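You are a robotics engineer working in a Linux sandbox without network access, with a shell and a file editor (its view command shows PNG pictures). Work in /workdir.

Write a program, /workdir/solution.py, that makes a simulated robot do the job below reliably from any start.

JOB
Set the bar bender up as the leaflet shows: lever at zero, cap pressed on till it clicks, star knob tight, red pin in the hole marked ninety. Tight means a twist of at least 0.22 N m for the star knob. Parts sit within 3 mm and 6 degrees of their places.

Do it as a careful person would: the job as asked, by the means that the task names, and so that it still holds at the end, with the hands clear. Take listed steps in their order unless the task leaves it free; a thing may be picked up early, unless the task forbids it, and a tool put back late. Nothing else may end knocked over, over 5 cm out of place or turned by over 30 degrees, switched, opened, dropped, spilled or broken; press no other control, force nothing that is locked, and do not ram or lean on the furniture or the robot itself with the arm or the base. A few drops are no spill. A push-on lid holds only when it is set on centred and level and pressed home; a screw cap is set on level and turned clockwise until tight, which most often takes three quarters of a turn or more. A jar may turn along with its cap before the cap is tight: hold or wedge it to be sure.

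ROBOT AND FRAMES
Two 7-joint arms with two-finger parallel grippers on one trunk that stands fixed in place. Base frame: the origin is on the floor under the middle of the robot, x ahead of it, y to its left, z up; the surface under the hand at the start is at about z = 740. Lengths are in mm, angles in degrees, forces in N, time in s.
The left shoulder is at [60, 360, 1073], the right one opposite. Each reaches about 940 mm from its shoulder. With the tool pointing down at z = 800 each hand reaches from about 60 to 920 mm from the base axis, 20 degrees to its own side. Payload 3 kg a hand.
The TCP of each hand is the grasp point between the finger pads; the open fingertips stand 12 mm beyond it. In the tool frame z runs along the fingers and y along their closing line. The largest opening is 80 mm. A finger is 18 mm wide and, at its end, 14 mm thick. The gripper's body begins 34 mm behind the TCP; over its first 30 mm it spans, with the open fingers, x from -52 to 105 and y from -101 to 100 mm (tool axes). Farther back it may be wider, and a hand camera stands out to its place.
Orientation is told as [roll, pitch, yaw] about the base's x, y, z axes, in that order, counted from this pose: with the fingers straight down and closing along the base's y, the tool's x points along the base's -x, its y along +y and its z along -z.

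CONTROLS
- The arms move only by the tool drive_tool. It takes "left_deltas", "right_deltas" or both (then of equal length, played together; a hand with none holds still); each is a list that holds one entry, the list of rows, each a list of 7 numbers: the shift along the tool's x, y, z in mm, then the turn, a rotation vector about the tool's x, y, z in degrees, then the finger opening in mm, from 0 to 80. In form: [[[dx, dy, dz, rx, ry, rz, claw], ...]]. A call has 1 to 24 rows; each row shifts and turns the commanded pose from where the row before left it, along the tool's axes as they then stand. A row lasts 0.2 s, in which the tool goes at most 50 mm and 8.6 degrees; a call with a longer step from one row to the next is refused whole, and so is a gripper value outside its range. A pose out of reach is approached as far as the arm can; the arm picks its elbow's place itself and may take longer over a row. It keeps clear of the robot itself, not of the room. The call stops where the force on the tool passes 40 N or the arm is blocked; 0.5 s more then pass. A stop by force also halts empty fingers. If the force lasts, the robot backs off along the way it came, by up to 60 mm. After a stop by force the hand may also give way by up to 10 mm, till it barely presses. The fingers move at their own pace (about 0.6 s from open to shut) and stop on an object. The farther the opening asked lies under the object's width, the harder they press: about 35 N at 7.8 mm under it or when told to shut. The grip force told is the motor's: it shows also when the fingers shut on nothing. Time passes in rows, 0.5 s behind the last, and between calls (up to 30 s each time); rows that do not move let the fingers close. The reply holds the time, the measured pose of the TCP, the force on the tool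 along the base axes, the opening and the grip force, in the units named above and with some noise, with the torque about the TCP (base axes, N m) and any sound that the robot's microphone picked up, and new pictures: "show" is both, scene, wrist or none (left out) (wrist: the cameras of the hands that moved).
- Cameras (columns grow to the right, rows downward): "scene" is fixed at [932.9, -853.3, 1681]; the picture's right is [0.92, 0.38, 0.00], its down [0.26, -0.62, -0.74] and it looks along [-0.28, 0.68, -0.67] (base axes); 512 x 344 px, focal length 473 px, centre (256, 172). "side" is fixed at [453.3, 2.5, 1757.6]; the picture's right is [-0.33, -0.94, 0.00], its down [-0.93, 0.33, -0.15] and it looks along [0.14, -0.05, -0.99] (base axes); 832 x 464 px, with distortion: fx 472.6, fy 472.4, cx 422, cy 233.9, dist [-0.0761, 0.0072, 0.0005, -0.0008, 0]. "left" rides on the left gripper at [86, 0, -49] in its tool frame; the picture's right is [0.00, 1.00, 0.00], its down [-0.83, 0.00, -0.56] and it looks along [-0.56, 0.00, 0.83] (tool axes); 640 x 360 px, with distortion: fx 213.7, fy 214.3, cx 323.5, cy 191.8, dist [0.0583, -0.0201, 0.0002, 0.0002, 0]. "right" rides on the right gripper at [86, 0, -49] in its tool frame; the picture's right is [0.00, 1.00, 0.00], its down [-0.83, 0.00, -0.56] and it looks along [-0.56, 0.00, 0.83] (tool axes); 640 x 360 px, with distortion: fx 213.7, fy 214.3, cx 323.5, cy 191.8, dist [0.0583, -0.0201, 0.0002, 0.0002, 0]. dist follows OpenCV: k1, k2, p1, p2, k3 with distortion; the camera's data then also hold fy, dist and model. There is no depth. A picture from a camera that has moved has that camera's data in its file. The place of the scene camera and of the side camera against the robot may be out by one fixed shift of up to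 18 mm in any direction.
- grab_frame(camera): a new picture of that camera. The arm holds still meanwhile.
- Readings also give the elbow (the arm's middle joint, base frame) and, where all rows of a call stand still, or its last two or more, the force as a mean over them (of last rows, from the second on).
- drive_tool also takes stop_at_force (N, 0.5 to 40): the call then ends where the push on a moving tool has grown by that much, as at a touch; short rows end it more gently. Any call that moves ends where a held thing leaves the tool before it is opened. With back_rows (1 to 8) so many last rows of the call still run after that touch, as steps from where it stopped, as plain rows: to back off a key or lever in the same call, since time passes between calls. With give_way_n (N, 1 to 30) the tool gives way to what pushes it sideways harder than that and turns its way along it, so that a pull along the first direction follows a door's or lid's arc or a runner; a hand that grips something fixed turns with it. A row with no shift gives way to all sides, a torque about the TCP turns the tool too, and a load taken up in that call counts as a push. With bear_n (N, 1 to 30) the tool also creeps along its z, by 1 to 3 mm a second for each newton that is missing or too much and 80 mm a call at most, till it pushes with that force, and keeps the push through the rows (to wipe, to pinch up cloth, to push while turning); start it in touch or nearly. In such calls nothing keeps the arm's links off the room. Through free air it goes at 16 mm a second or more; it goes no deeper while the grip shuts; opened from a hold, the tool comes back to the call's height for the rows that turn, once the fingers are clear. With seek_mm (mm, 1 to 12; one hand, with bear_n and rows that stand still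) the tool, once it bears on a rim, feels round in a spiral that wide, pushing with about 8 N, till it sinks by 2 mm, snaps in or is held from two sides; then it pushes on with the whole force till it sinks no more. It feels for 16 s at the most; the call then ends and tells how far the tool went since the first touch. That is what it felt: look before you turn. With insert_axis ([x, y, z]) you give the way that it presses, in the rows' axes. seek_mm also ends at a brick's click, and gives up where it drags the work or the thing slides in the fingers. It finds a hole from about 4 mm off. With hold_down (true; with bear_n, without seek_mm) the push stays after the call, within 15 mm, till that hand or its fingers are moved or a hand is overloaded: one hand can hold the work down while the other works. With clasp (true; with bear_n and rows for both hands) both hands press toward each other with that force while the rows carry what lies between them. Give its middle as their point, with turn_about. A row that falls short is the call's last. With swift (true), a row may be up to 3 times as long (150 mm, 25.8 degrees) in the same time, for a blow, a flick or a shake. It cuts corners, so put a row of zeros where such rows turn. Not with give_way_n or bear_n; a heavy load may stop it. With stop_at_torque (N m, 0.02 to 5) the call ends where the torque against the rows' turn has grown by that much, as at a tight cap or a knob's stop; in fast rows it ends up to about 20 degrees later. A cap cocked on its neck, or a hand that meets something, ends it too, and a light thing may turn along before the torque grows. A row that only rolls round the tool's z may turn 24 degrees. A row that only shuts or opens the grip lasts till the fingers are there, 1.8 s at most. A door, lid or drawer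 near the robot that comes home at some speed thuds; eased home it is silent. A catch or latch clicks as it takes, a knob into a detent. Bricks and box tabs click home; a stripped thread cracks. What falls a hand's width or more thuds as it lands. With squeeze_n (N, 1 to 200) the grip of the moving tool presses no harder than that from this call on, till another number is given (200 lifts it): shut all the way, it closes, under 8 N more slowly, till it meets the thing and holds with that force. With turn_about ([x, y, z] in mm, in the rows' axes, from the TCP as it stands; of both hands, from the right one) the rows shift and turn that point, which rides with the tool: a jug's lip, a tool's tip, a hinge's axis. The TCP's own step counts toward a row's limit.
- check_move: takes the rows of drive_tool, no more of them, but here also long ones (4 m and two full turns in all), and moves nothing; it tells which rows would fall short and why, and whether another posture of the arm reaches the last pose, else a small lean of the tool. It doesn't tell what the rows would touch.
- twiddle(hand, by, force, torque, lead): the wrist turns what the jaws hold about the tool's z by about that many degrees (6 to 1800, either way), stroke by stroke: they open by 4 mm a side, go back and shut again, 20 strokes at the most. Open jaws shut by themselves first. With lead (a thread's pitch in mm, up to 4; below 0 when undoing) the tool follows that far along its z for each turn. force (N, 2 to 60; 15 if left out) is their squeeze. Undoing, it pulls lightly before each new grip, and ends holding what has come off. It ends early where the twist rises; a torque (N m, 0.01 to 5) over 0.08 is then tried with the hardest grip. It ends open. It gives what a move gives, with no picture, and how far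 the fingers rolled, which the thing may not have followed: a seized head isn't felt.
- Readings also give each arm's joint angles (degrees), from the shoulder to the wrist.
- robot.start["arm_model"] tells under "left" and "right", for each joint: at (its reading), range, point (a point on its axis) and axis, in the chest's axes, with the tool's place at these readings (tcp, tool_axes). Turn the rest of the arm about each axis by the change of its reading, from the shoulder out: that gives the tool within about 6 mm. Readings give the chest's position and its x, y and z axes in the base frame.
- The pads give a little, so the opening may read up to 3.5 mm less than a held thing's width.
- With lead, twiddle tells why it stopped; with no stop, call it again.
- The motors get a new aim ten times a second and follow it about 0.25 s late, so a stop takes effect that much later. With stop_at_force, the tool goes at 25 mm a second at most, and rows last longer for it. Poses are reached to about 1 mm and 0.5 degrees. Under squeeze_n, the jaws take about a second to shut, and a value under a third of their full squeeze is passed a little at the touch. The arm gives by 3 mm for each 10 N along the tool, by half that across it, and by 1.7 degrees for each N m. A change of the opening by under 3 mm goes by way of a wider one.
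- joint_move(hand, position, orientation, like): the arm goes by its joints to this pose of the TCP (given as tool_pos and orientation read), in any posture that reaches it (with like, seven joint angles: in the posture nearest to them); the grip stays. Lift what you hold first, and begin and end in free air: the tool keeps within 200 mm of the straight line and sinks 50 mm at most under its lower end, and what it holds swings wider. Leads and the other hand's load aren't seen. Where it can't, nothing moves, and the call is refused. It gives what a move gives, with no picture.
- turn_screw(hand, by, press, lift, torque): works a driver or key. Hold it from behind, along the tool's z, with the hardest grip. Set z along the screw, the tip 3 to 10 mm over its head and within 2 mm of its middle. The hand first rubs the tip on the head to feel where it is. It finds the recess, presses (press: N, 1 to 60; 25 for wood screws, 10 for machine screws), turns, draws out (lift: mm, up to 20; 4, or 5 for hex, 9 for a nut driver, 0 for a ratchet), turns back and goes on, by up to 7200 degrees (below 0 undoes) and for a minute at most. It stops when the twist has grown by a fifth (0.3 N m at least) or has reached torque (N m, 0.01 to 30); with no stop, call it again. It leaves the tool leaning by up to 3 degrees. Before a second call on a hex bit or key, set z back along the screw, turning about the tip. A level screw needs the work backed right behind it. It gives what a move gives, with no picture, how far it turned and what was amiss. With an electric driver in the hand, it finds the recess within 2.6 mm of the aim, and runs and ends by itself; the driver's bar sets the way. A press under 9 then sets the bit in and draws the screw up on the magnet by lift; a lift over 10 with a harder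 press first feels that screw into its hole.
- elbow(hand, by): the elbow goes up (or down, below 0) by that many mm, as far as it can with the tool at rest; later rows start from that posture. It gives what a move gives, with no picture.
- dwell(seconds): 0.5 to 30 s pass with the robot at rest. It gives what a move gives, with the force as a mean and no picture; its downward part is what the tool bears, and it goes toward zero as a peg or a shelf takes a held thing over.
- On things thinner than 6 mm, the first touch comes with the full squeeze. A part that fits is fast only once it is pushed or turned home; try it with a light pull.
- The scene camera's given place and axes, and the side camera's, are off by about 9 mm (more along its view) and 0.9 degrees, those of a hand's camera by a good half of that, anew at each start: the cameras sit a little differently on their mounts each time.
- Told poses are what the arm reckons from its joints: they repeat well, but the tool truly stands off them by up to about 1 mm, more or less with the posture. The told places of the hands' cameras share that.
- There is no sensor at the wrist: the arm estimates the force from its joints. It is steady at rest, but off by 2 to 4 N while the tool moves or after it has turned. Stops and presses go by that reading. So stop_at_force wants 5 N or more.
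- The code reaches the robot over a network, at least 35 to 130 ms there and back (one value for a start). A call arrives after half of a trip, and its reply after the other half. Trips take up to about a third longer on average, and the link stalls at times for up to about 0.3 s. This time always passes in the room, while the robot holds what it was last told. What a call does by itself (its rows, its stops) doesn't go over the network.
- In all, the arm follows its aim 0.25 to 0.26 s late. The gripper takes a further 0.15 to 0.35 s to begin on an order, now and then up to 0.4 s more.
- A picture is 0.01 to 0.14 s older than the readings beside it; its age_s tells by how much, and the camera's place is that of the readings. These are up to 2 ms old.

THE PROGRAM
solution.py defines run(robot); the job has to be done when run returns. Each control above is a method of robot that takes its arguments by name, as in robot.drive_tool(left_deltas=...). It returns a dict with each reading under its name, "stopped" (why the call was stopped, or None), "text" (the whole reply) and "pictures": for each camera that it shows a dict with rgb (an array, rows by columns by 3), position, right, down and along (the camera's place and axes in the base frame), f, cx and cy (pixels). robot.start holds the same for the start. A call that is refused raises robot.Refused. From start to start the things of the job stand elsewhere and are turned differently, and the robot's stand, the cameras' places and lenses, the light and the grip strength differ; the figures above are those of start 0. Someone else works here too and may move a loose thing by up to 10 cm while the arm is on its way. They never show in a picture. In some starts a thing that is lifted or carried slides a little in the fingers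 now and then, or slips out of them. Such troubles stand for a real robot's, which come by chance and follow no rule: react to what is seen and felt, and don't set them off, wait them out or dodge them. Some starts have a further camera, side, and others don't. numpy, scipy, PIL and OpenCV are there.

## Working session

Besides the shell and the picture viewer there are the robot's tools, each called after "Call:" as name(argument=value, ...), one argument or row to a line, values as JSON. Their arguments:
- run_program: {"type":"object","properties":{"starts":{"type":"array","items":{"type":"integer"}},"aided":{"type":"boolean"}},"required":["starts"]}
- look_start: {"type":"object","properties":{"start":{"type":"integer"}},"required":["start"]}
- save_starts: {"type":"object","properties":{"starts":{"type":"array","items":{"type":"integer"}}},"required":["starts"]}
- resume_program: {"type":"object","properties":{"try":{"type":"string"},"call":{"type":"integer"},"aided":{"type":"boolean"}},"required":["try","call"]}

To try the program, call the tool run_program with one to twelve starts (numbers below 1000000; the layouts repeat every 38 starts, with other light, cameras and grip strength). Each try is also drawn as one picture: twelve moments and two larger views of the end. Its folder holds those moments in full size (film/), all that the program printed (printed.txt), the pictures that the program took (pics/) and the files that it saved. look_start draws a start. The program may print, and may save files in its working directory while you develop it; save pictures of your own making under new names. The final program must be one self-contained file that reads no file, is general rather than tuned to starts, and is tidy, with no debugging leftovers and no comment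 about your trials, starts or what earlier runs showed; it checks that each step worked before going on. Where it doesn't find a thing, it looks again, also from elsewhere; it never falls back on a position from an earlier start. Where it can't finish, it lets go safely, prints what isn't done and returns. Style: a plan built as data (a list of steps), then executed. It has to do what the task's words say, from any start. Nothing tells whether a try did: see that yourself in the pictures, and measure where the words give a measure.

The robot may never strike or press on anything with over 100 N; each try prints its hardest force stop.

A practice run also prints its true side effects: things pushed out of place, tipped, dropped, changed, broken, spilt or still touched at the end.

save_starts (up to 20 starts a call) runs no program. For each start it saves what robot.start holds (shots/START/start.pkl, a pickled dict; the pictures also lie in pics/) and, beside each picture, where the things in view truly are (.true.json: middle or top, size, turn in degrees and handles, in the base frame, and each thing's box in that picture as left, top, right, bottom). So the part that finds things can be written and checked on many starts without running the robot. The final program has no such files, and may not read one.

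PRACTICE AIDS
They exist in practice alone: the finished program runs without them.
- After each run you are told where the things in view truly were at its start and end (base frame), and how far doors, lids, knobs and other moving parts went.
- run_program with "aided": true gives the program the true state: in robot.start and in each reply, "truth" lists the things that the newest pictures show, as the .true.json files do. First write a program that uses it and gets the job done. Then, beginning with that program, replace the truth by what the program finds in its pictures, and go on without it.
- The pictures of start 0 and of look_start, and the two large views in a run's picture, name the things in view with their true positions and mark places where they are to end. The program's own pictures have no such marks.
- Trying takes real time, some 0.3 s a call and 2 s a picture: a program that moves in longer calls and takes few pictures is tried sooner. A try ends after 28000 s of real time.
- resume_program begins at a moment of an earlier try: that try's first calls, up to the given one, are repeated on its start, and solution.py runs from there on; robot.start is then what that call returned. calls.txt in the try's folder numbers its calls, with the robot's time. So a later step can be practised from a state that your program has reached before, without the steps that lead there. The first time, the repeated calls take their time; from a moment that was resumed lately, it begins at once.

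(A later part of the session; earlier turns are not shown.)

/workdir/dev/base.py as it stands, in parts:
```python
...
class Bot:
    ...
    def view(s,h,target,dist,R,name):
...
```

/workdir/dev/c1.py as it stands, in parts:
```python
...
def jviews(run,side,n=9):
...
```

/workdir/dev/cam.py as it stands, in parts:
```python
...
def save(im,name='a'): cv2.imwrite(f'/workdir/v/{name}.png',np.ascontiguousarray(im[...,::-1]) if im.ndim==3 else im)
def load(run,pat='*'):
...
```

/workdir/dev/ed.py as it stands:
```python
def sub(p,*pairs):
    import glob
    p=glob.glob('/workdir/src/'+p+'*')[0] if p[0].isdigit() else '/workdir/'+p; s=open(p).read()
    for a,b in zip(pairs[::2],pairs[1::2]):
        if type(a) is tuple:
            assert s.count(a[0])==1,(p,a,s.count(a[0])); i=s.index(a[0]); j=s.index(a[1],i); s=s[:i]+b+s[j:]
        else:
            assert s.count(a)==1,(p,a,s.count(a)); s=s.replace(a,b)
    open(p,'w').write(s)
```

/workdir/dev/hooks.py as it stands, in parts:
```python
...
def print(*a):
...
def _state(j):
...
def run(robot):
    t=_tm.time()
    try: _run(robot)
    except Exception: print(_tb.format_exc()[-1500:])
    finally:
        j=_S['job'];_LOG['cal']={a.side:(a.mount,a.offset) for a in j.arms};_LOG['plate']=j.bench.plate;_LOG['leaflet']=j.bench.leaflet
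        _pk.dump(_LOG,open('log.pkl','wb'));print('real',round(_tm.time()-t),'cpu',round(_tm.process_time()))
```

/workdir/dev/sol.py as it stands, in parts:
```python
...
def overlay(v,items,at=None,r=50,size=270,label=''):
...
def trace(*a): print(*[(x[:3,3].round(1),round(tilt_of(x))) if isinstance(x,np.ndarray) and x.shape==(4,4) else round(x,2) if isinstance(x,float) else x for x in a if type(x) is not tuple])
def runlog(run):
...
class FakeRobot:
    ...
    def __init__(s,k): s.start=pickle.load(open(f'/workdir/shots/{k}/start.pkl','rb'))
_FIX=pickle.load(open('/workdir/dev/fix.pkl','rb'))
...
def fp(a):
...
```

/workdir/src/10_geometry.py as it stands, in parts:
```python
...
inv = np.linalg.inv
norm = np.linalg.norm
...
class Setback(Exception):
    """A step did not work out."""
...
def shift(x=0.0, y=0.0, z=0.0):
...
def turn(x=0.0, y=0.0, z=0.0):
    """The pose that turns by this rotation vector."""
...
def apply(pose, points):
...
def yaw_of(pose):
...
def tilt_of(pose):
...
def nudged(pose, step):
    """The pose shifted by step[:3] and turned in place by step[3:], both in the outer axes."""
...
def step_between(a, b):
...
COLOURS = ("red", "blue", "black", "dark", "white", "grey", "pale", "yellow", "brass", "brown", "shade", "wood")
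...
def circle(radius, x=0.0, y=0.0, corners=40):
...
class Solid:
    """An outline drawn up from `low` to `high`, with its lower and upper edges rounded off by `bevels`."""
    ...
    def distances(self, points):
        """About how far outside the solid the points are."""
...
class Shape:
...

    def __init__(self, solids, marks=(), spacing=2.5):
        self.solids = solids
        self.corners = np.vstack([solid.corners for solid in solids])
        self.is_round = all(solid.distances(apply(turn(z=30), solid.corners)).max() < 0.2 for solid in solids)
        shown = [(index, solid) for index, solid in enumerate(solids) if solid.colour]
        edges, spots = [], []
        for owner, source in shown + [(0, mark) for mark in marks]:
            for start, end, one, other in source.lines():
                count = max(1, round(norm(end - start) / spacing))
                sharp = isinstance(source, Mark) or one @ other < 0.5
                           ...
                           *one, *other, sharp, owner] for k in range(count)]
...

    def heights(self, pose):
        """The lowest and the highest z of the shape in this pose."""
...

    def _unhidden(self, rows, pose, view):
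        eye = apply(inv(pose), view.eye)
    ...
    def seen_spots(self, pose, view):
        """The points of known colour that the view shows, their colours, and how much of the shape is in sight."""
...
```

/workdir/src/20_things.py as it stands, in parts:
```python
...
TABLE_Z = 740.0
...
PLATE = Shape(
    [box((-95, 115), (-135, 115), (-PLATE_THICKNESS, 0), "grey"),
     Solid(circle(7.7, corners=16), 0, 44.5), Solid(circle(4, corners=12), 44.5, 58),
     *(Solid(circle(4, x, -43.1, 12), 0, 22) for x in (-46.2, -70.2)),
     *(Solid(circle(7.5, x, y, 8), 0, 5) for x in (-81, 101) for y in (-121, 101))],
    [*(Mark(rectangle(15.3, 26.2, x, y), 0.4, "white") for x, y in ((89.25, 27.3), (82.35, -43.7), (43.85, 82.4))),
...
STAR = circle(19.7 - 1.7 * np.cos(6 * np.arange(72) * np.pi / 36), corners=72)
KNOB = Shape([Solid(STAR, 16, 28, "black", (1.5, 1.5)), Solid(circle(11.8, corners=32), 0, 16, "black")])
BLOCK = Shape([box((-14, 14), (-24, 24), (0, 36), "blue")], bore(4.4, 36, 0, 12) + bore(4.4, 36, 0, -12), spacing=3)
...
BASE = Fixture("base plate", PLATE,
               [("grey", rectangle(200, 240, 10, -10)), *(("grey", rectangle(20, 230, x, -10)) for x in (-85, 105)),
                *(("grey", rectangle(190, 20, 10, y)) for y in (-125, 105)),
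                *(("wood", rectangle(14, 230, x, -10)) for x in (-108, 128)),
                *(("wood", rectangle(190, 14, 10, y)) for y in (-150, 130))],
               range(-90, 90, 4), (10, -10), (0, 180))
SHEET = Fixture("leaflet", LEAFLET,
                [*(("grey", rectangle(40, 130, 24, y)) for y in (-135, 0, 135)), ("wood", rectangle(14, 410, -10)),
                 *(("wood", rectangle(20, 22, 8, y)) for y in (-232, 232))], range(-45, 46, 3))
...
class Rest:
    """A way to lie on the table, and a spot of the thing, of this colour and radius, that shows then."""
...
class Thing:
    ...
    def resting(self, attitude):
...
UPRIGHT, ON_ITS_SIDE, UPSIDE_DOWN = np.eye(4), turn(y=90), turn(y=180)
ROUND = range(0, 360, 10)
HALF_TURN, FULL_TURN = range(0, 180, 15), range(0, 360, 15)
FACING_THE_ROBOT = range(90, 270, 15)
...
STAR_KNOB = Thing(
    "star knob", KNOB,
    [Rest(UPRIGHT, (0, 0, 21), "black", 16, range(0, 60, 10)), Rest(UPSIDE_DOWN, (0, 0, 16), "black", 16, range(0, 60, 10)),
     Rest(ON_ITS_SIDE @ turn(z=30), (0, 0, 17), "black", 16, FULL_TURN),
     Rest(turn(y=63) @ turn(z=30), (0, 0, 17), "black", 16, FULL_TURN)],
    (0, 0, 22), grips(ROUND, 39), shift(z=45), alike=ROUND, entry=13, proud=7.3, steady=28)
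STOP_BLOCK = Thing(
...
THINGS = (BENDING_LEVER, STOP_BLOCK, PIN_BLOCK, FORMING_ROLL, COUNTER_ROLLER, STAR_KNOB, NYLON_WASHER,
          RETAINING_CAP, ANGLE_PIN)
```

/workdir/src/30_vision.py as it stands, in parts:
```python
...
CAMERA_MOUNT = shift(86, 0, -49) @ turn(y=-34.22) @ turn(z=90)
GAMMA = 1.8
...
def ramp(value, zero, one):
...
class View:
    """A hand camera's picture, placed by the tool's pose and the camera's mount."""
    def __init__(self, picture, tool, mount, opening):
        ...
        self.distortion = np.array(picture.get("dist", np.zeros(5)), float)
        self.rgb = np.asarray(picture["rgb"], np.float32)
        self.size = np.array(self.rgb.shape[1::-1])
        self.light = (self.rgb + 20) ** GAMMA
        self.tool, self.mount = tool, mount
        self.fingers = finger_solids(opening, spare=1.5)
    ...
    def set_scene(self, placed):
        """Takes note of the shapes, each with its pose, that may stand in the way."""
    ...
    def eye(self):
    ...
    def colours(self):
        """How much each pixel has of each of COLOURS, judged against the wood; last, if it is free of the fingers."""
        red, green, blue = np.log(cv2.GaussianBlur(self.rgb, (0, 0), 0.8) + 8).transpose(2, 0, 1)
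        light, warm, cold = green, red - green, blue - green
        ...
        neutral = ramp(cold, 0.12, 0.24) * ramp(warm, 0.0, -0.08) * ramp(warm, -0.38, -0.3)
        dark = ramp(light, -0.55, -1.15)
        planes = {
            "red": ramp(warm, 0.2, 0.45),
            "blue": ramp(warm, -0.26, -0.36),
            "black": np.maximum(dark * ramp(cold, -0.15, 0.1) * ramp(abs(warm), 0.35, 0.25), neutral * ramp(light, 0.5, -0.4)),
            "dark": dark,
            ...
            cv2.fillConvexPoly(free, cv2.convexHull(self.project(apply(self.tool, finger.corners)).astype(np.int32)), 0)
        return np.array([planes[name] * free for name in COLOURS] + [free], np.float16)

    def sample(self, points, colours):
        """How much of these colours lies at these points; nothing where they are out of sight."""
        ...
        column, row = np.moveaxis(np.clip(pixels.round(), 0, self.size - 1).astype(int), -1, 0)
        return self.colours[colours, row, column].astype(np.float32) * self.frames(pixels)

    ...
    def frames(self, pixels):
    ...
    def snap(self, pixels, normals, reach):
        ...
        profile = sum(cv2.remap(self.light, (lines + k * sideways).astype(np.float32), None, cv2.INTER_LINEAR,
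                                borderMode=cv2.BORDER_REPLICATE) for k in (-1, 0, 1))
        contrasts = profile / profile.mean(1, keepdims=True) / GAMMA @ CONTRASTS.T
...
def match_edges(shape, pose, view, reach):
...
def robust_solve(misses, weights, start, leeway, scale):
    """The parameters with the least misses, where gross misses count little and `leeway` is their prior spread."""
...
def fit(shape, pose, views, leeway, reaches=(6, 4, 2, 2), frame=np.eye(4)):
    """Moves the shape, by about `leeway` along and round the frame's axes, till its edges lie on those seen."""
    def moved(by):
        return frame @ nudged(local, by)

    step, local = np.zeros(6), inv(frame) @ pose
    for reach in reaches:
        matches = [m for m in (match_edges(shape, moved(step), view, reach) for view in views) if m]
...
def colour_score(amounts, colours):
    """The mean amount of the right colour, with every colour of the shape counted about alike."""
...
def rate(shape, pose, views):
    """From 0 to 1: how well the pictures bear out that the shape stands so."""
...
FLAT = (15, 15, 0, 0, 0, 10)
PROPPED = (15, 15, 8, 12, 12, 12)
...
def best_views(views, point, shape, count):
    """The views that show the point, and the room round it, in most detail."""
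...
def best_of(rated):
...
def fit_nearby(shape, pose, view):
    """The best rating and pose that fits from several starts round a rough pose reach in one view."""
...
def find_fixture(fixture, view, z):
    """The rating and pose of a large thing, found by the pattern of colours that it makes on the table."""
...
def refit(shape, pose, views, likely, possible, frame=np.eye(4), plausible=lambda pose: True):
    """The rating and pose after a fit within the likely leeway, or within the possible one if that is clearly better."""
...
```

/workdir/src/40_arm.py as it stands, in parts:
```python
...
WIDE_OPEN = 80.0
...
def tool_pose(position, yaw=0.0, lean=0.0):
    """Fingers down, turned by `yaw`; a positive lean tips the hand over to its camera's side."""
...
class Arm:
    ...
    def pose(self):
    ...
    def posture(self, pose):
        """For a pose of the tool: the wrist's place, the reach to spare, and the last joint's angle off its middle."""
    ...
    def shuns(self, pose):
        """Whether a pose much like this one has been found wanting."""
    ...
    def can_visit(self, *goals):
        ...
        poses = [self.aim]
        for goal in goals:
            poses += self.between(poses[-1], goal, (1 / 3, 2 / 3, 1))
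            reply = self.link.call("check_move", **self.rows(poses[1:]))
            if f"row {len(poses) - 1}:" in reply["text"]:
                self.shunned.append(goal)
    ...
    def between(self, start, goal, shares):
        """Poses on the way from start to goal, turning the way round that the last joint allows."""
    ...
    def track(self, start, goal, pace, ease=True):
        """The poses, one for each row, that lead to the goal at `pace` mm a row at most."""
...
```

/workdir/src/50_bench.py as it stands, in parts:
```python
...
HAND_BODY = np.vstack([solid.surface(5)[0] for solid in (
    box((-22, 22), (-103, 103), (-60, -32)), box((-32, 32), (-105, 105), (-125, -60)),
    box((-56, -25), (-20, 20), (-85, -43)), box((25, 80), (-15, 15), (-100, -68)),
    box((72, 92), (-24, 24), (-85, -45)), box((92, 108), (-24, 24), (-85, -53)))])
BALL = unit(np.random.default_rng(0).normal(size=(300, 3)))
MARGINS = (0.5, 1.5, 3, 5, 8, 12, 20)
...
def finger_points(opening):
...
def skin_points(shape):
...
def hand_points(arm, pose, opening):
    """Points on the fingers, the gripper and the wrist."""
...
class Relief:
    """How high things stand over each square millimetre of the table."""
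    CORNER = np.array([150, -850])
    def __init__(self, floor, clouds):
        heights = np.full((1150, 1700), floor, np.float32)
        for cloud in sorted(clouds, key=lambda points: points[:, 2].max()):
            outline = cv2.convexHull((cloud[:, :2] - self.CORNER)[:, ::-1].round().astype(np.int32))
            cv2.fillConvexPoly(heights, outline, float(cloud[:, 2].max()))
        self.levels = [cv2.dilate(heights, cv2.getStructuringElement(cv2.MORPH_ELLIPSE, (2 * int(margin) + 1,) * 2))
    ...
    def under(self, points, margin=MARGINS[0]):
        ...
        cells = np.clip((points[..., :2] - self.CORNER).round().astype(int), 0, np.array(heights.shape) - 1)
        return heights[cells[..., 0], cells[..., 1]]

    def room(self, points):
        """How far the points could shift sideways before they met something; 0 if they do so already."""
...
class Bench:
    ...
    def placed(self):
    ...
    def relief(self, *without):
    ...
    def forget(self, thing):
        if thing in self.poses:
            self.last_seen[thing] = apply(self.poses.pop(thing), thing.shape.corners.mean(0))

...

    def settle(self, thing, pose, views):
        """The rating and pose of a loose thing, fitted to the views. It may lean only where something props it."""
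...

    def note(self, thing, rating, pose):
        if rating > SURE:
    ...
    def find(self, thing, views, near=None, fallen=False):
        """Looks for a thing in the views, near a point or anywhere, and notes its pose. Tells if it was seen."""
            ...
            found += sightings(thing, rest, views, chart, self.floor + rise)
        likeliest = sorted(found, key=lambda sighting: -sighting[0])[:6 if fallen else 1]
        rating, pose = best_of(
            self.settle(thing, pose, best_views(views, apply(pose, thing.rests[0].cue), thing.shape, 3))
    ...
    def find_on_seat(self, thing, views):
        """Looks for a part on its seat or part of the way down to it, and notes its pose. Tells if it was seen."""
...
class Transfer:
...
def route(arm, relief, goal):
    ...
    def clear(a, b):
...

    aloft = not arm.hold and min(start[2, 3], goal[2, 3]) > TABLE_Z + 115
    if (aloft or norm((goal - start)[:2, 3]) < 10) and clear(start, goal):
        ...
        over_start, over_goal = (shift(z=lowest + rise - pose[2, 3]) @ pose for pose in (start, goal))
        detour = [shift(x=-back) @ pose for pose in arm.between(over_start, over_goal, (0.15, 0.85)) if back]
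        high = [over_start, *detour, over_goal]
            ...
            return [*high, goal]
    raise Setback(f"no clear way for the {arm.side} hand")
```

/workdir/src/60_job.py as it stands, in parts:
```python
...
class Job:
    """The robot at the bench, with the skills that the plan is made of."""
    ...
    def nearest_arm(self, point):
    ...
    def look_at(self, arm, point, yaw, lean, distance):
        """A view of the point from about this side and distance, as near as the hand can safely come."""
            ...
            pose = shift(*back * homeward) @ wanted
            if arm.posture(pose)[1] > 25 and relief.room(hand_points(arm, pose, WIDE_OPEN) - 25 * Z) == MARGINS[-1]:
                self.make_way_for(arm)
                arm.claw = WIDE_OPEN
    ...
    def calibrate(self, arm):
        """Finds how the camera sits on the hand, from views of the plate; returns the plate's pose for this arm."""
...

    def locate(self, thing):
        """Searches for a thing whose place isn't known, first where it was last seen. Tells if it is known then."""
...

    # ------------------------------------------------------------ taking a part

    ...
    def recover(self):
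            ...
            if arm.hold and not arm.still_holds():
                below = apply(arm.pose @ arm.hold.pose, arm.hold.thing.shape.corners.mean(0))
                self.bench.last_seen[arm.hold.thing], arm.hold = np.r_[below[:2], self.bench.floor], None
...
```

View /workdir/v/a.png

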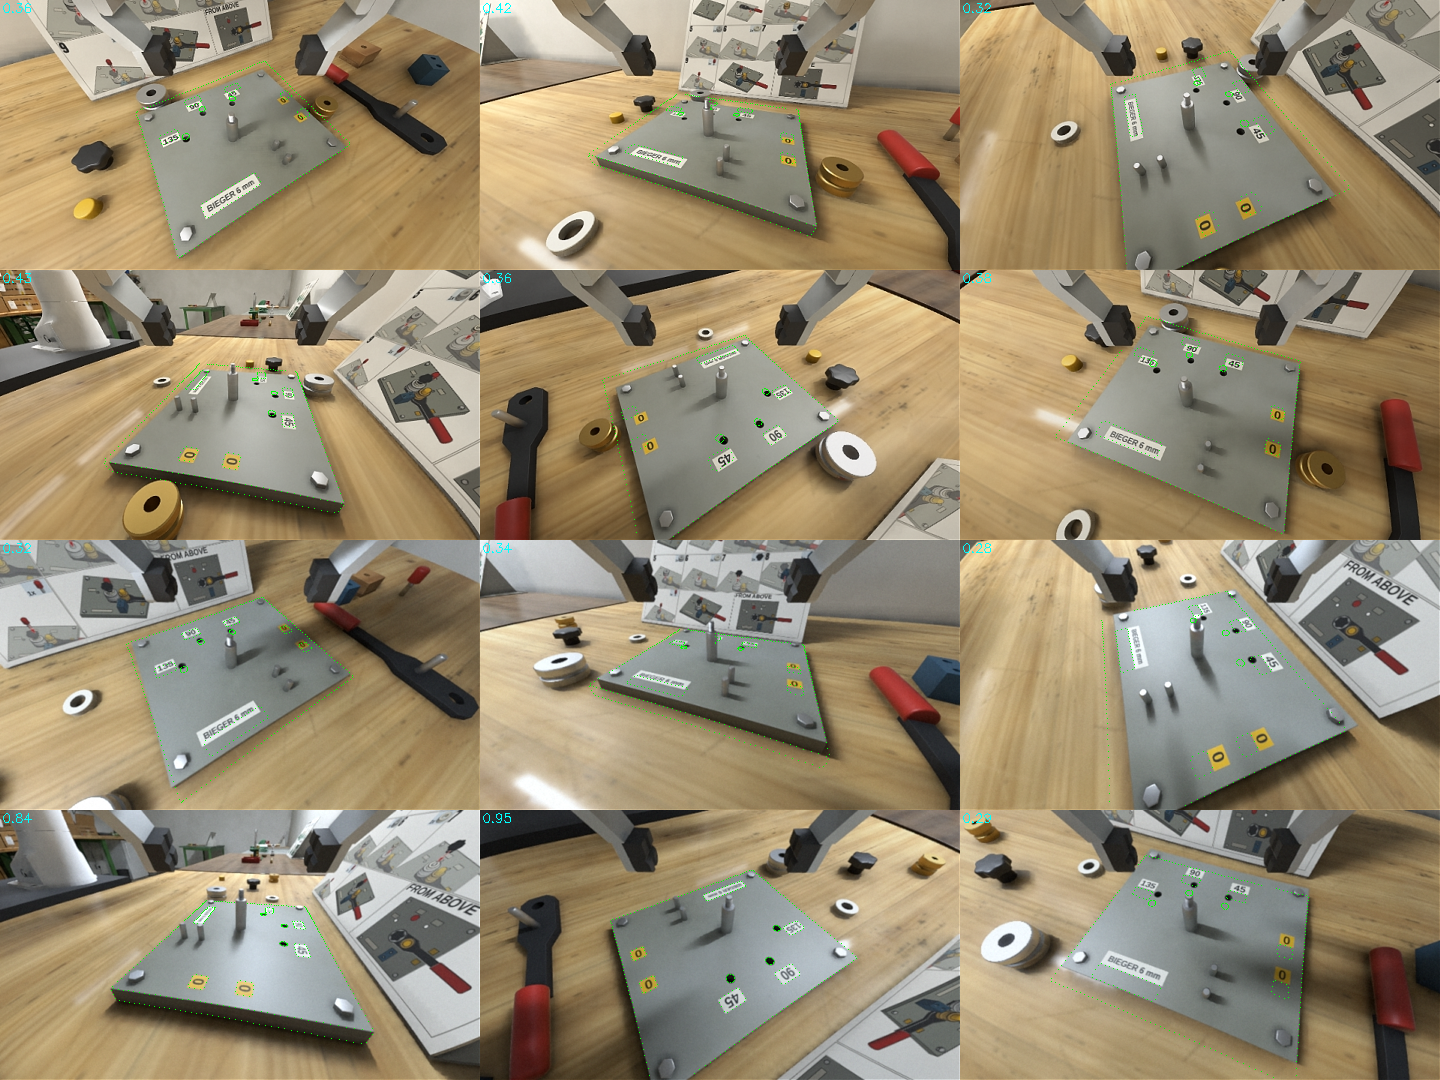

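```bash
cd /workdir/dev && cat > c2.py <<'E'
from c1 import *
rng=np.random.default_rng(0)
def A(shape,pose,view): return fit_nearby(shape,pose,view)
def B(shape,pose,view):
    found=[]
    for d in [(0,0,0),*(12*np.eye(3)),*(-12*np.eye(3))]:
        f=fit(shape,shift(*d)@pose,[view],(15,15,15,.7,.7,4),(20,14,9,5,3,2));found.append((rate(shape,f,[view]),f))
    return best_of(found)
def C(shape,pose,view):
    pts,col,_=shape.seen_spots(pose,view)
    keep=(col!=np.bincount(col).argmax())|(np.arange(len(col))%3==0);pts,col=pts[keep],col[keep]
    moves=np.array(list(itertools.product(range(-28,29,4),repeat=3)),float)
    sc=colour_score(view.sample(apply(pose,pts)+moves[:,None],col),col)
    found=[]
    for d in [(0,0,0),*moves[np.argsort(-sc)[:4]]]:
        f=fit(shape,shift(*d)@pose,[view],(15,15,15,.7,.7,4),(12,8,5,3,2));found.append((rate(shape,f,[view]),f))
    return best_of(found)
res={f:[] for f in (A,B,C)}
for run,P in (('17',(655,80)),('12',(655,130)),('19',(655,-20)),('15',(755,80))):
  for side in('left','right'):
    for v in jviews('021_start'+run,side)[3:]:
        rough=shift(*(np.r_[P,756]+rng.normal(size=3)*9))@turn(z=rng.normal())
        for f in res:
            t=time.time();r,p=f(PLATE,rough,v);res[f].append((r,time.time()-t))
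for f,r in res.items():
    r=np.array(r);print(f.__name__,(r[:,0]>.7).mean(),np.sort(r[:,0])[:12],r[:,1].mean())
E
python3 c2.py
```

```text
A 0.5416666666666666 [0.14 0.18 0.18 0.21 0.27 0.27 0.28 0.31 0.31 0.32 0.32 0.33] 0.3554869492848714
B 0.7916666666666666 [0.16 0.26 0.32 0.32 0.33 0.34 0.42 0.44 0.45 0.5  0.79 0.83] 0.3660595367352168
C 0.9791666666666666 [0.61 0.72 0.79 0.79 0.83 0.83 0.84 0.84 0.85 0.85 0.86 0.86] 0.3796887497107188
```

```bash
cd /workdir/dev && python3 - <<'E'
from ed import sub
sub('30',
('def fit_nearby(','def find_fixture'),
'''def fit_nearby(shape, pose, view):
    """The best rating and pose that fits in one view reach, from round a rough pose and where the colours match."""
    moves = list(itertools.product((0, -7, 7), (0, -7, 7), [0]))
    points, colours, _ = shape.seen_spots(pose, view)
    if len(points) > 2:
        few = (colours != np.bincount(colours).argmax()) | (np.arange(len(colours)) % 3 == 0)
        grid = np.array(list(itertools.product(range(-28, 29, 4), repeat=3)))
        scores = colour_score(view.sample(apply(pose, points[few]) + grid[:, None], colours[few]), colours[few])
        moves += list(grid[np.argsort(-scores)[:5]])
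    fits = [fit(shape, shift(*move) @ pose, [view], (15, 15, 12, 0.7, 0.7, 4), (10, 7, 5, 3, 2)) for move in moves]
    return best_of((rate(shape, fitted, [view]) * shape.seen_spots(fitted, view)[2] ** 0.25, fitted) for fitted in fits)


''')
sub('60',
('    def calibrate(self, arm):','    def survey'),
'''    def calibrate(self, arm):
        """Finds how the camera sits on the hand, from views of the plate; returns the plate's pose for this arm."""
        rough, matches = self.bench.plate, []
        views = [self.look_at(arm, apply(rough, (10, -10, 0)), *side) for side in CALIBRATION_SIDES]
        for view in views:
            rating, seen = fit_nearby(PLATE, rough, view)
            if rating > 0.55:
                matches.append(match_edges(PLATE, fit(PLATE, seen, [view], (5, 5, 5, 2, 2, 2), (2, 2)), view, 2))
        if len(matches) < len(views) - 1:
            raise Setback(f"the {arm.side} camera does not make out the plate")

        def misses(values):
            for view in views:
                view.mount = nudged(CAMERA_MOUNT, values[6:])
            return np.concatenate([match.misses(nudged(rough, values[:6])) for match in matches])

        values, weights = np.zeros(12), np.concatenate([match.weights for match in matches])
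        for scale in (20, 3, 1, 1):
            values = robust_solve(misses, weights, values, (20, 20, 20, 0, 0, 5, 6, 6, 6, 1, 1, 1), scale)
        trace("mount", len(matches), values[6:], nudged(rough, values[:6]), np.median(abs(misses(values))))
        if np.median(np.abs(misses(values))) > 1:
            raise Setback(f"the {arm.side} camera's views of the plate disagree")
        arm.mount = nudged(CAMERA_MOUNT, values[6:])
        self.views[arm][1:] = views
        return nudged(rough, values[:6])

    def calibrate_cameras(self):
        """Calibrates each camera, looks over its half of the table, and makes both arms agree on the plate."""
        bench, plates = self.bench, []
        for arm in self.arms:
            bench.plate = self.calibrate(arm)
            plates.append(bench.plate)
            for x, y, yaw in ((780, 310, -30), (560, 260, 0)):
                point = np.array([x, bench.plate[1, 3] + y * arm.outward, bench.floor])
                self.views[arm].append(self.look_at(arm, point, yaw, 0, 290))
        if norm((plates[0] - plates[1])[:3, 3]) > 3.5:
            raise Setback("the two cameras disagree about the plate")
        bench.plate = nudged(plates[0], step_between(*plates) / 2)
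        for arm, plate in zip(self.arms, plates):
            arm.offset = bench.plate[:3, 3] - plate[:3, 3]
            arm.aim = shift(*arm.offset) @ arm.aim
            for view in self.views[arm]:
                view.tool, view.mount = shift(*arm.offset) @ view.tool, arm.mount

''',
'''PECKS = (''','''CALIBRATION_SIDES = ((30, 0, 235), (-20, 25, 240), (-70, 0, 200), (-100, 25, 235), (-150, 0, 220), (-20, -8, 200))
PECKS = (''',
'''        for thing in THINGS:
            self.locate(thing)
''','''        for thing in THINGS:
            self.locate(thing)
        self.views.clear()
''')
E
cat > c3.py <<'E'
from sol import *
from sol import _FIX
for k in range(int(sys.argv[1]),20,2):
    r=FakeRobot(k);j=Job(r);views=sum(j.views.values(),[]);t=time.time()
    p=best_of(find_fixture(BASE,v,756) for v in views);l=best_of(find_fixture(SHEET,v,740) for v in views)
    print(k,round(p[0],2),p[1][:3,3]-[*_FIX[k][0],756],round(yaw_of(p[1]),1),round(l[0],2),(l[1]-_FIX[k][1])[:3,3],round(yaw_of(l[1])-yaw_of(_FIX[k][1]),1),round(time.time()-t))
E
export OMP_NUM_THREADS=1; python3 c3.py 0 > /tmp/a & python3 c3.py 1 > /tmp/b; wait; cat /tmp/a /tmp/b
```

```text
0 0.87 [-8.   -3.85  2.58] -0.4 0.67 [-0.1  -0.    0.09] -0.0 15
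2 0.79 [-3.24  4.21 -1.13] -0.1 0.76 [ 26.65   7.51 -25.85] 0.0 14
4 0.8 [-2.82 -0.21  5.04] 0.2 0.79 [ 0.45  0.04 -0.42] -0.0 14
6 0.84 [ 5.64 -0.1   4.79] -0.5 0.73 [ 42.3   13.65 -31.28] 0.0 13
8 0.8 [-5.87 -0.03  0.99] 0.1 0.82 [ 0.3   0.13 -0.4 ] 0.1 14
10 0.87 [-2.46 -3.71  1.75] -0.5 0.76 [ 6.44 -3.64  1.37] -1.4 14
12 0.67 [-12.72  -0.23  -1.47] -0.3 0.82 [-0.01 -0.    0.02] -0.0 15
14 0.84 [-4.76  8.54  1.04] 0.9 0.75 [-0.05 -0.01  0.05] -0.0 14
16 0.86 [11.06  1.33 -5.43] 0.5 0.78 [ 0.01 -0.01 -0.  ] 0.0 13
18 0.76 [ 0.19  1.34 -3.97] -0.0 0.73 [-6.72  2.55 -6.1 ] 0.8 13
1 0.81 [-4.11 -0.52 -5.28] -0.5 0.72 [-0.01 -0.01  0.01] 0.0 13
3 0.77 [ 4.76 -3.78 -1.7 ] 0.2 0.69 [-0.07 -0.04  0.08] -0.0 14
5 0.75 [-5.91  1.76 -0.25] -0.1 0.55 [ 0.33 -0.03 -0.26] -0.1 13
7 0.73 [  8.03  -1.38 -10.95] -0.2 0.78 [ 25.67  -4.7  -24.57] 0.0 14
9 0.79 [-7.63  4.54  1.56] -0.3 0.75 [ 35.01 -13.24 -25.28] 0.5 14
11 0.86 [1.13 6.2  3.85] 0.5 0.62 [-0.23 -0.14  0.21] -0.0 16
13 0.83 [-3.21  1.78 -0.76] -0.1 0.63 [ 1.76 -1.08 -1.92] -0.2 16
15 0.77 [-8.53 -5.3  -0.07] 0.2 0.68 [ 8.29 -0.58 -6.23] 0.4 13
17 0.89 [-2.73 -1.13 11.74] -0.2 0.83 [ 0.06  0.02 -0.08] 0.0 16
19 0.86 [  6.31 -10.87 -12.39] -0.4 0.81 [ 0.25  0.02 -0.22] 0.0 16
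```

```bash
cd /workdir/dev && python3 - <<'E'
from sol import *
L=runlog('21.18');ims=[overlay(L['V'](i),[],None,0,480,str(i)) for i in (45,46,47,48)]
L=runlog('21.12');P=shift(411,-520.5,738.2)@turn(z=161.7)
vs=[L['V'](i) for i in (0,1,10,11,12,13,14,15,16,17,26,27)]
for v in best_views(vs,P[:3,3]+20*Z,BLOCK,2): ims.append(overlay(v,[(BLOCK,P)],None,0,480,'12'))
save(grid(ims,3))
E
```

```text
(no output)
```

View /workdir/v/a.png

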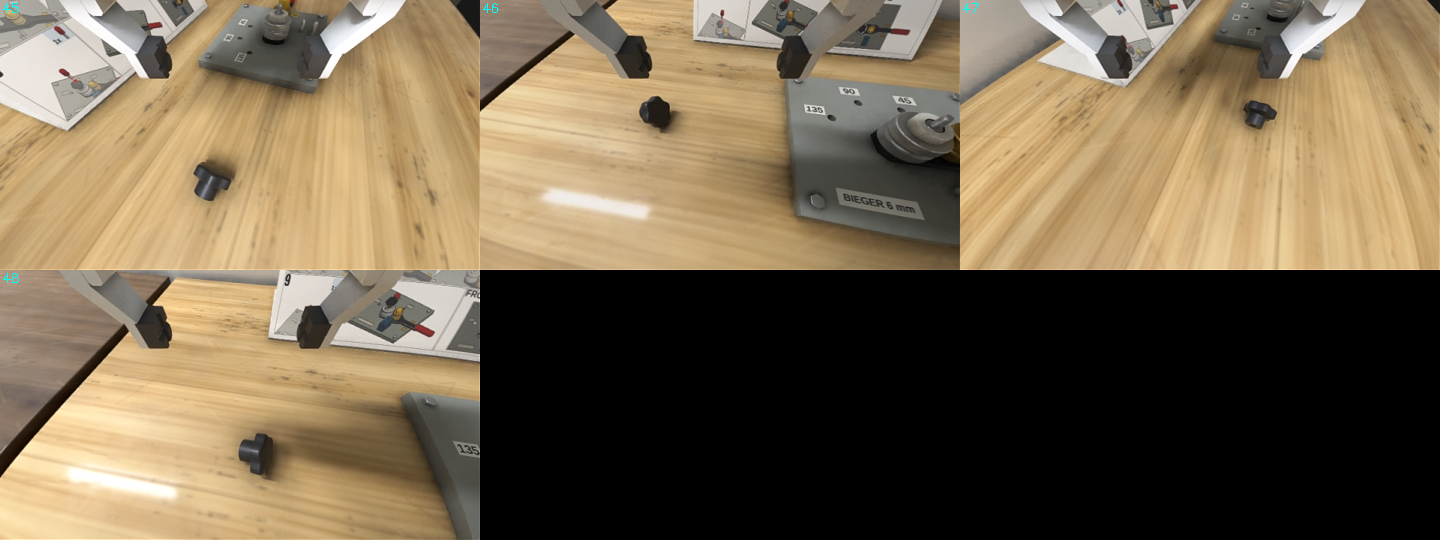

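```bash
cd /workdir/dev && python3 - <<'E'
from ed import sub
sub('30','''    if len(points) > 2:
        few''','''    if len(set(colours)) > 1:
        few''',"(15, 15, 12, 0.7, 0.7, 4), (10, 7, 5, 3, 2))","(15, 15, 8, 0.7, 0.7, 4), (10, 7, 5, 3, 2))")
open('sol.py','a').write('''
def state(L,k):
    import io,base64
    src=open('/workdir/dev/hooks.py').read();G=dict(globals());G['_S']={'link':None};G['_pk']=pickle
    exec(src[src.index('import io as _io'):src.index('def _state(')],G)
    A,D,R=G['_U'](io.BytesIO(base64.b64decode(L['states'][k][2]))).load()
    G['_S']['arms']={a.side:a for a in map(G['_dec'],A)};j=object.__new__(Job);j.__dict__.update(G['_dec'](D))
    j.link=object.__new__(Link);j.link.readings=R
    for a in j.arms: a.link=j.link
    return j
''')
E
cat > c4.py <<'E'
from sol import *
L=runlog('21.18');j=state(L,11);b=j.bench;th=STAR_KNOB;b.forget(th)
vs=[L['V'](i) for i in (45,46,47,48)]
for v in vs: v.set_scene(b.placed())
res=[]
for rest in th.rests[2:]:
  for yaw in range(0,360,15):
    for spin in(0,30):
      R=turn(z=yaw)@th.resting(rest.attitude@turn(z=spin));c=apply(R,(0,0,14));P=shift(704-c[0],385-c[1],740)@R
      P=fit(KNOB,P,vs,PROPPED,(8,5,3,2,2));res.append((rate(KNOB,P,vs),P))
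r,P=best_of(res);print(r,P,tilt_of(P),KNOB.heights(P),np.degrees(np.arctan2(P[2,1],-P[2,0])))
for v in vs:
    s,c,sh=KNOB.seen_spots(P,v);print(rate(KNOB,P,[v]),colour_score(v.sample(apply(P,s),c),c))
ims=[overlay(v,[(KNOB,P)],(704,385,755),40,300) for v in vs]
for v in vs:
    w=View.__new__(View);w.__dict__.update(v.__dict__);w.rgb=np.dstack([v.colours[COLOURS.index(c)] for c in('black','dark','dark')]).astype(np.float32)*255;ims.append(overlay(w,[],(704,385,755),40,300))
save(grid(ims,4))
E
python3 c4.py
```

```text
0.5972139637634586 [[  0.66   0.74  -0.14 705.57]
 [ -0.4    0.19  -0.9  397.92]
 [ -0.64   0.65   0.42 751.11]
 [  0.     0.     0.     1.  ]] 65.10152437993477 (np.float64(739.4596636456166), np.float64(781.2935275858254)) 45.44967475256271
0.4541138237176045 0.6798085734242283
0.6911704748488523 0.7737891747965915
0.7556098607907235 0.8552535150813104
0.5383510745133312 0.7543753867680062
```

View /workdir/v/a.png

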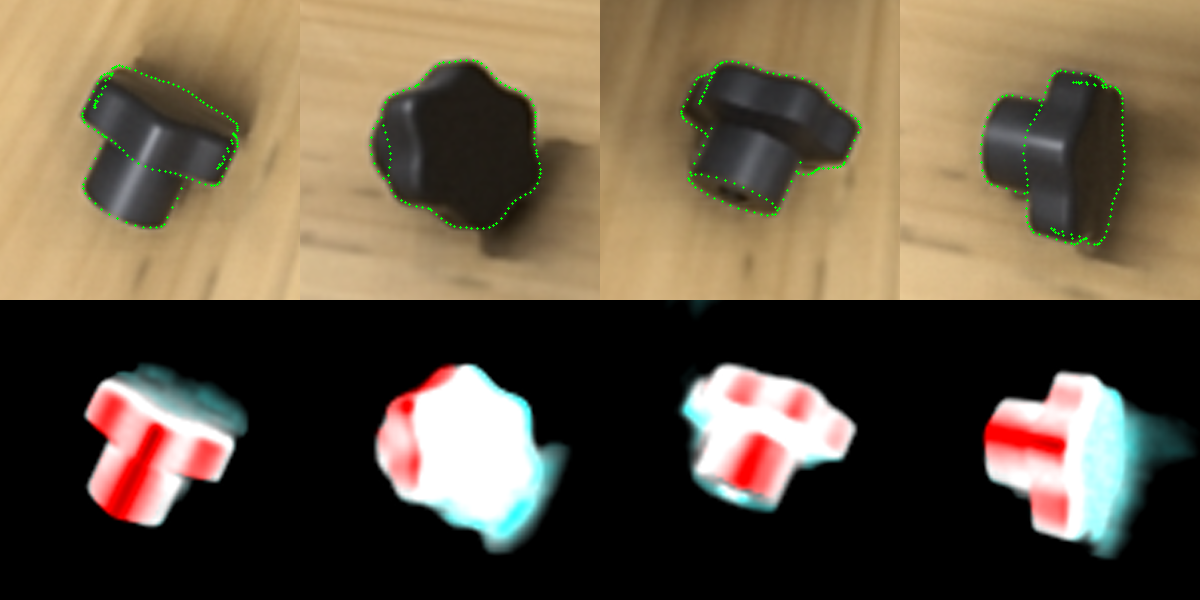

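```bash
cd /workdir/dev && cat > c5.py <<'E'
from sol import *
for run,k,take in(('21.11',15,tool_pose((862,-168.1,787),10,10)),('21.16',12,tool_pose((871.8,274.9,764.8),-53.1,10))):
    L=runlog(run);j=state(L,k);b=j.bench;arm=j.arms[run=='21.11'];rel=b.relief()
    print(b.leaflet[:3,3],yaw_of(b.leaflet),arm.shoulder,fp(arm.aim),arm.opening)
    for z in range(0,200,20):
        p=shift(z=z)@take;print(z,round(arm.posture(p)[1]),[rel.room(q-9*Z) for q in (apply(p,finger_points(80)),apply(p,HAND_BODY),arm.posture(p)[0]+75*BALL)])
E
python3 c5.py
```

```text
[934.91 217.03 744.91] 2.5726593633905463 [  60.1 -360.2 1073. ] <390 -530 1069.4 yaw 0 lean 0> 80.0
0 10 [20, 20, 20]
20 13 [20, 20, 20]
40 15 [20, 20, 20]
60 16 [20, 20, 20]
80 17 [20, 20, 20]
100 17 [20, 20, 20]
120 17 [20, 20, 20]
140 16 [20, 20, 20]
160 14 [20, 20, 20]
180 12 [20, 20, 20]
[793.63 -27.02 744.77] 3.9664381406245393 [  59.76  360.02 1072.9 ] <391 530 1073.1 yaw -0 lean 0> 80.0
0 5 [12, 12, 20]
20 8 [12, 12, 20]
40 10 [20, 20, 20]
60 12 [20, 20, 20]
80 13 [20, 20, 20]
100 14 [20, 20, 20]
120 14 [20, 20, 20]
140 13 [20, 20, 20]
160 12 [20, 20, 20]
180 11 [20, 20, 20]
```

```bash
cd /workdir/dev && cat > c5.py <<'E'
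from sol import *
for run,k,take in(('21.11',15,tool_pose((862,-168.1,787),10,10)),('21.16',12,tool_pose((871.8,274.9,764.8),-53.1,10))):
    L=runlog(run);j=state(L,k);b=j.bench;arm=j.arms[run=='21.11'];rel=b.relief()
    g=shift(z=70)@take
    for zz in (0,arm.aim[2,3]-g[2,3]):
      print([(round(arm.posture(p)[1]),rel.room(hand_points(arm,p,80)-9*Z)) for p in arm.between(arm.aim,shift(z=zz)@g,np.linspace(0,1,11))])
E
python3 c5.py
```

```text
[(371, 20), (361, 20), (344, 20), (319, 20), (287, 20), (250, 20), (209, 20), (165, 20), (117, 20), (68, 20), (16, 20)]
[(371, 20), (350, 20), (324, 20), (293, 20), (258, 20), (219, 20), (178, 20), (134, 20), (88, 20), (41, 20), (-7, 20)]
[(368, 20), (354, 20), (332, 20), (305, 20), (273, 20), (236, 20), (196, 20), (153, 20), (108, 20), (61, 20), (13, 20)]
[(368, 20), (341, 20), (311, 20), (277, 20), (240, 20), (202, 20), (162, 20), (120, 20), (77, 20), (33, 20), (-12, 20)]
```

```bash
cd /workdir/dev && python3 - <<'E'
from ed import sub
sub('10',
'''    def __init__(self, solids, marks=(), spacing=2.5):
        self.solids = solids
''','''    def __init__(self, solids, marks=(), spacing=2.5, spin=0):
        self.solids = solids
        self.spin = spin  # how far it may have rolled about its own axis, however it lies
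''',
'''    def _unhidden(''','''    def middle(self, pose):
        return apply(pose, self.corners.mean(0))

    def _unhidden(''')
sub('20',
'''Solid(circle(11.8, corners=32), 0, 16, "black")])''','''Solid(circle(11.8, corners=32), 0, 16, "black")], spin=15)''',
('''    [Rest(UPRIGHT, (0, 0, 21), "black"''','''    (0, 0, 22), grips'''),
'''    [Rest(UPRIGHT, (0, 0, 21), "black", 16, SIXTH_TURN), Rest(UPSIDE_DOWN, (0, 0, 16), "black", 16, SIXTH_TURN),
     *(Rest(turn(y=tilt) @ turn(z=spin), (0, 0, 17), "black", 16, FULL_TURN) for tilt in (65, 90) for spin in (15, 45))],
''',
'''HALF_TURN, FULL_TURN = range(0, 180, 15), range(0, 360, 15)''','''SIXTH_TURN, HALF_TURN, FULL_TURN = range(0, 60, 10), range(0, 180, 15), range(0, 360, 15)''')
sub('30',
'''        self.rgb = np.asarray(picture["rgb"], np.float32)
''','''        self.rgb = np.asarray(picture["rgb"])
''',
'''        self.light = (self.rgb + 20) ** GAMMA
''','''        self.light = ((self.rgb + 20.0) ** GAMMA).astype(np.uint16)
''',
'''cv2.GaussianBlur(self.rgb, (0, 0), 0.8)''','''cv2.GaussianBlur(np.float32(self.rgb), (0, 0), 0.8)''',
'''        dark = ramp(light, -0.55, -1.15)
''','''        dark = ramp(light, -0.55, -1.15)
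        black = np.maximum(dark * ramp(cold, -0.15, 0.1) * ramp(abs(warm), 0.35, 0.25), neutral * ramp(light, 0.5, -0.4))
''',
('''            "black": np.maximum''','''            "white"'''),'''            "black": black,
            "dark": np.maximum(dark, 0.7 * black),
''',
'''np.array([planes[name] * free for name in COLOURS] + [free], np.float16)''','''np.array([np.uint8(255 * plane * free) for plane in (*map(planes.get, COLOURS), free)])''',
'''        return self.colours[colours, row, column].astype(np.float32) * self.frames(pixels)''','''        return np.float32(self.colours[colours, row, column]) / 255 * self.frames(pixels)''',
'''                                borderMode=cv2.BORDER_REPLICATE) for k in (-1, 0, 1))''','''                                borderMode=cv2.BORDER_REPLICATE).astype(np.float32) for k in (-1, 0, 1))''',
'''        return frame @ nudged(local, by)

    step, local = np.zeros(6), inv(frame) @ pose
''','''        return frame @ nudged(local, by[:6]) @ turn(z=by[6])

    step, local, leeway = np.zeros(7), inv(frame) @ pose, (*leeway, shape.spin)
''',
'''        scores = colour_score(view.sample(apply(pose, points[few]) + grid[:, None], colours[few]), colours[few])
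''','''        points, colours = apply(pose, points[few]), colours[few]
        scores = np.concatenate([colour_score(view.sample(points + some[:, None], colours), colours)
                                 for some in np.array_split(grid, 45)])
''')
sub('50',
'''        heights = np.full((1150, 1700), floor, np.float32)
''','''        heights = np.full((1150, 1700), round(10 * floor), np.uint16)
''',
'''float(cloud[:, 2].max()))''','''round(10 * cloud[:, 2].max()))''',
'''        return heights[cells[..., 0], cells[..., 1]]
''','''        return heights[cells[..., 0], cells[..., 1]] / 10
''',
'''    """How high things stand over each square millimetre of the table."""''','''    """How high things stand over each square millimetre of the table, kept in tenths of a millimetre."""''',
'''apply(self.poses.pop(thing), thing.shape.corners.mean(0))''','''thing.shape.middle(self.poses.pop(thing))''',
('    def settle(','    def note('),
'''    def gap(self, thing, pose):
        """How far a thing in this pose would be from the nearest other one; below 0 if it would cut into it."""
        points = apply(pose, skin_points(thing.shape))
        return min(solid.distances(apply(inv(place), points)).min()
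                   for shape, place in self.placed() if shape is not thing.shape for solid in shape.solids)

    def settle(self, thing, pose, views):
        """The rating and pose of a loose thing, fitted to the views. It may lean only where something props it."""
        def propped(leaning):
            return abs(self.gap(thing, leaning)) < 2.5 and thing.shape.heights(leaning)[0] > self.floor - 2

        return refit(thing.shape, pose, views, FLAT, PROPPED, plausible=propped)

''',
'''        likeliest = sorted(found, key=lambda sighting: -sighting[0])[:6 if fallen else 1]
''','''        possible = ((rating, pose) for rating, pose in sorted(found, key=lambda sighting: -sighting[0])
                    if self.gap(thing, pose) > -6 or (holder and tilt_of(pose) < 5))
        likeliest = itertools.islice(possible, 6 if fallen else 1)
''',
('''    aloft = not arm.hold''','''        detour = [shift'''),
'''    if norm((goal - start)[:2, 3]) < 10 and clear(start, goal):
        return [goal]
    lowest = TABLE_Z + (100 if arm.hold else 120)
    ways = sorted(itertools.product(range(0, 260, 15), (0, 60, 130, 220)), key=lambda way: 3 * way[0] + way[1])
    for rise, back in ways:
        over_start, over_goal = (shift(z=max(0, lowest + rise - pose[2, 3])) @ pose for pose in (start, goal))
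''',
'''    raise Setback(f"no clear way''','''    arm.shunned.append(goal)
    raise Setback(f"no clear way''')
sub('40',
'''        for goal in goals:
            poses += self.track(poses[-1], goal, pace)
''','''        for goal in goals:
            if goal is goals[-1] or norm(step_between(poses[-1], goal)) > 0.1:
                poses += self.track(poses[-1], goal, pace)
''')
sub('60',
'''            if arm.posture(pose)[1] > 25 and relief.room(hand_points(arm, pose, WIDE_OPEN) - 25 * Z) == MARGINS[-1]:
''','''            roomy = relief.room(hand_points(arm, pose, WIDE_OPEN) - 25 * Z) == MARGINS[-1]
            if roomy and arm.posture(pose)[1] > 25 and not arm.shuns(pose):
''',
('    def locate(','    # ------------------------------------------------------------ taking a part'),
'''    def search(self, thing, point):
        """Looks at a place from two sides; tells if the thing is seen there or round it."""
        arm, bench = self.nearest_arm(point), self.bench
        views = [self.look_at(arm, point, yaw, 0, 230) for yaw in (-70, 10)]
        return (bench.find(thing, views, point, fallen=True)
                or thing in bench.last_seen and thing.grips and bench.find_on_seat(thing, views))

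    def locate(self, thing):
        """Searches for a thing whose place isn't known, first where it was last seen. Tells if it is known then."""
        bench = self.bench
        first = bench.last_seen.get(thing, bench.plate[:3, 3])
        others = (np.array([x, y, bench.floor]) for x in (500, 780) for y in (-420, -140, 140, 420))
        for point in [first, *sorted(others, key=lambda other: norm(other - first))]:
            if thing not in bench.poses and self.search(thing, point):
                glimpsed = thing.shape.middle(bench.poses[thing])
                if norm((glimpsed - point)[:2]) > 50:
                    bench.forget(thing)
                    self.search(thing, glimpsed)
        return thing in bench.poses

''',
'''apply(arm.pose @ arm.hold.pose, arm.hold.thing.shape.corners.mean(0))''','''arm.hold.thing.shape.middle(arm.pose @ arm.hold.pose)''')
sub('dev/hooks.py',"'cpu',round(_tm.process_time()))","'cpu',round(_tm.process_time()),'MB',__import__('resource').getrusage(0).ru_maxrss//1024)")
E
cat > c4.py <<'E'
from sol import *
L=runlog('21.18');j=state(L,11);b=j.bench;th=STAR_KNOB;b.forget(th)
for i in range(45,61,2):
    vs=[L['V'](i),L['V'](i+1)];c=vs[0].tool@vs[0].mount;pt=c[:3,3]+c[:3,2]*(740-c[2,3])/c[2,2];b.forget(th);t=time.time();print(pt,end=' ');b.find(th,vs,pt,True);
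print(time.time()-t)
L=runlog('21.12');j=state(L,2);b=j.bench
vs=[L['V'](i) for i in range(50)];P=shift(411,-520.5,738.2)@turn(z=161.7)
save(grid([overlay(v,[(BLOCK,P)],None,0,640,'%.2f'%rate(BLOCK,P,[v])) for v in best_views(vs,P[:3,3]+20*Z,BLOCK,2)] or [overlay(v,[(BLOCK,P)],None,0,640,'%.2f'%rate(BLOCK,P,[v])) for v in vs if rate(BLOCK,P,[v])>0][:2],2))
E
python3 c4.py
```

```text
[705.8  296.91 740.  ] find star knob 0.36 (array([911.4, 100.9, 755.9]), 0) True
[779.55 417.15 740.  ] find star knob 0.67 (array([705.6, 397.8, 751.5]), 65) True
[778.9  136.14 740.  ] find star knob 0.4 (array([713.4, 358. , 776.7]), 90) True
[500.16 417.12 740.  ] find star knob 0.62 (array([705.5, 397.7, 751.5]), 65) True
[499.26 137.37 740.  ] find star knob 0.33 (array([671.1, -43.7, 767.5]), 65) True
[ 782.66 -134.73  740.  ] find star knob 0.45 (array([702. , -18.1, 767.5]), 65) True
[ 502.92 -134.98  740.  ] find star knob 0.45 (array([ 291.4, -125.8,  760.7]), 90) True
[697.51  89.45 740.  ] find star knob 0.38 (array([686. ,  10.1, 776.7]), 90) True
10.583174705505371
```

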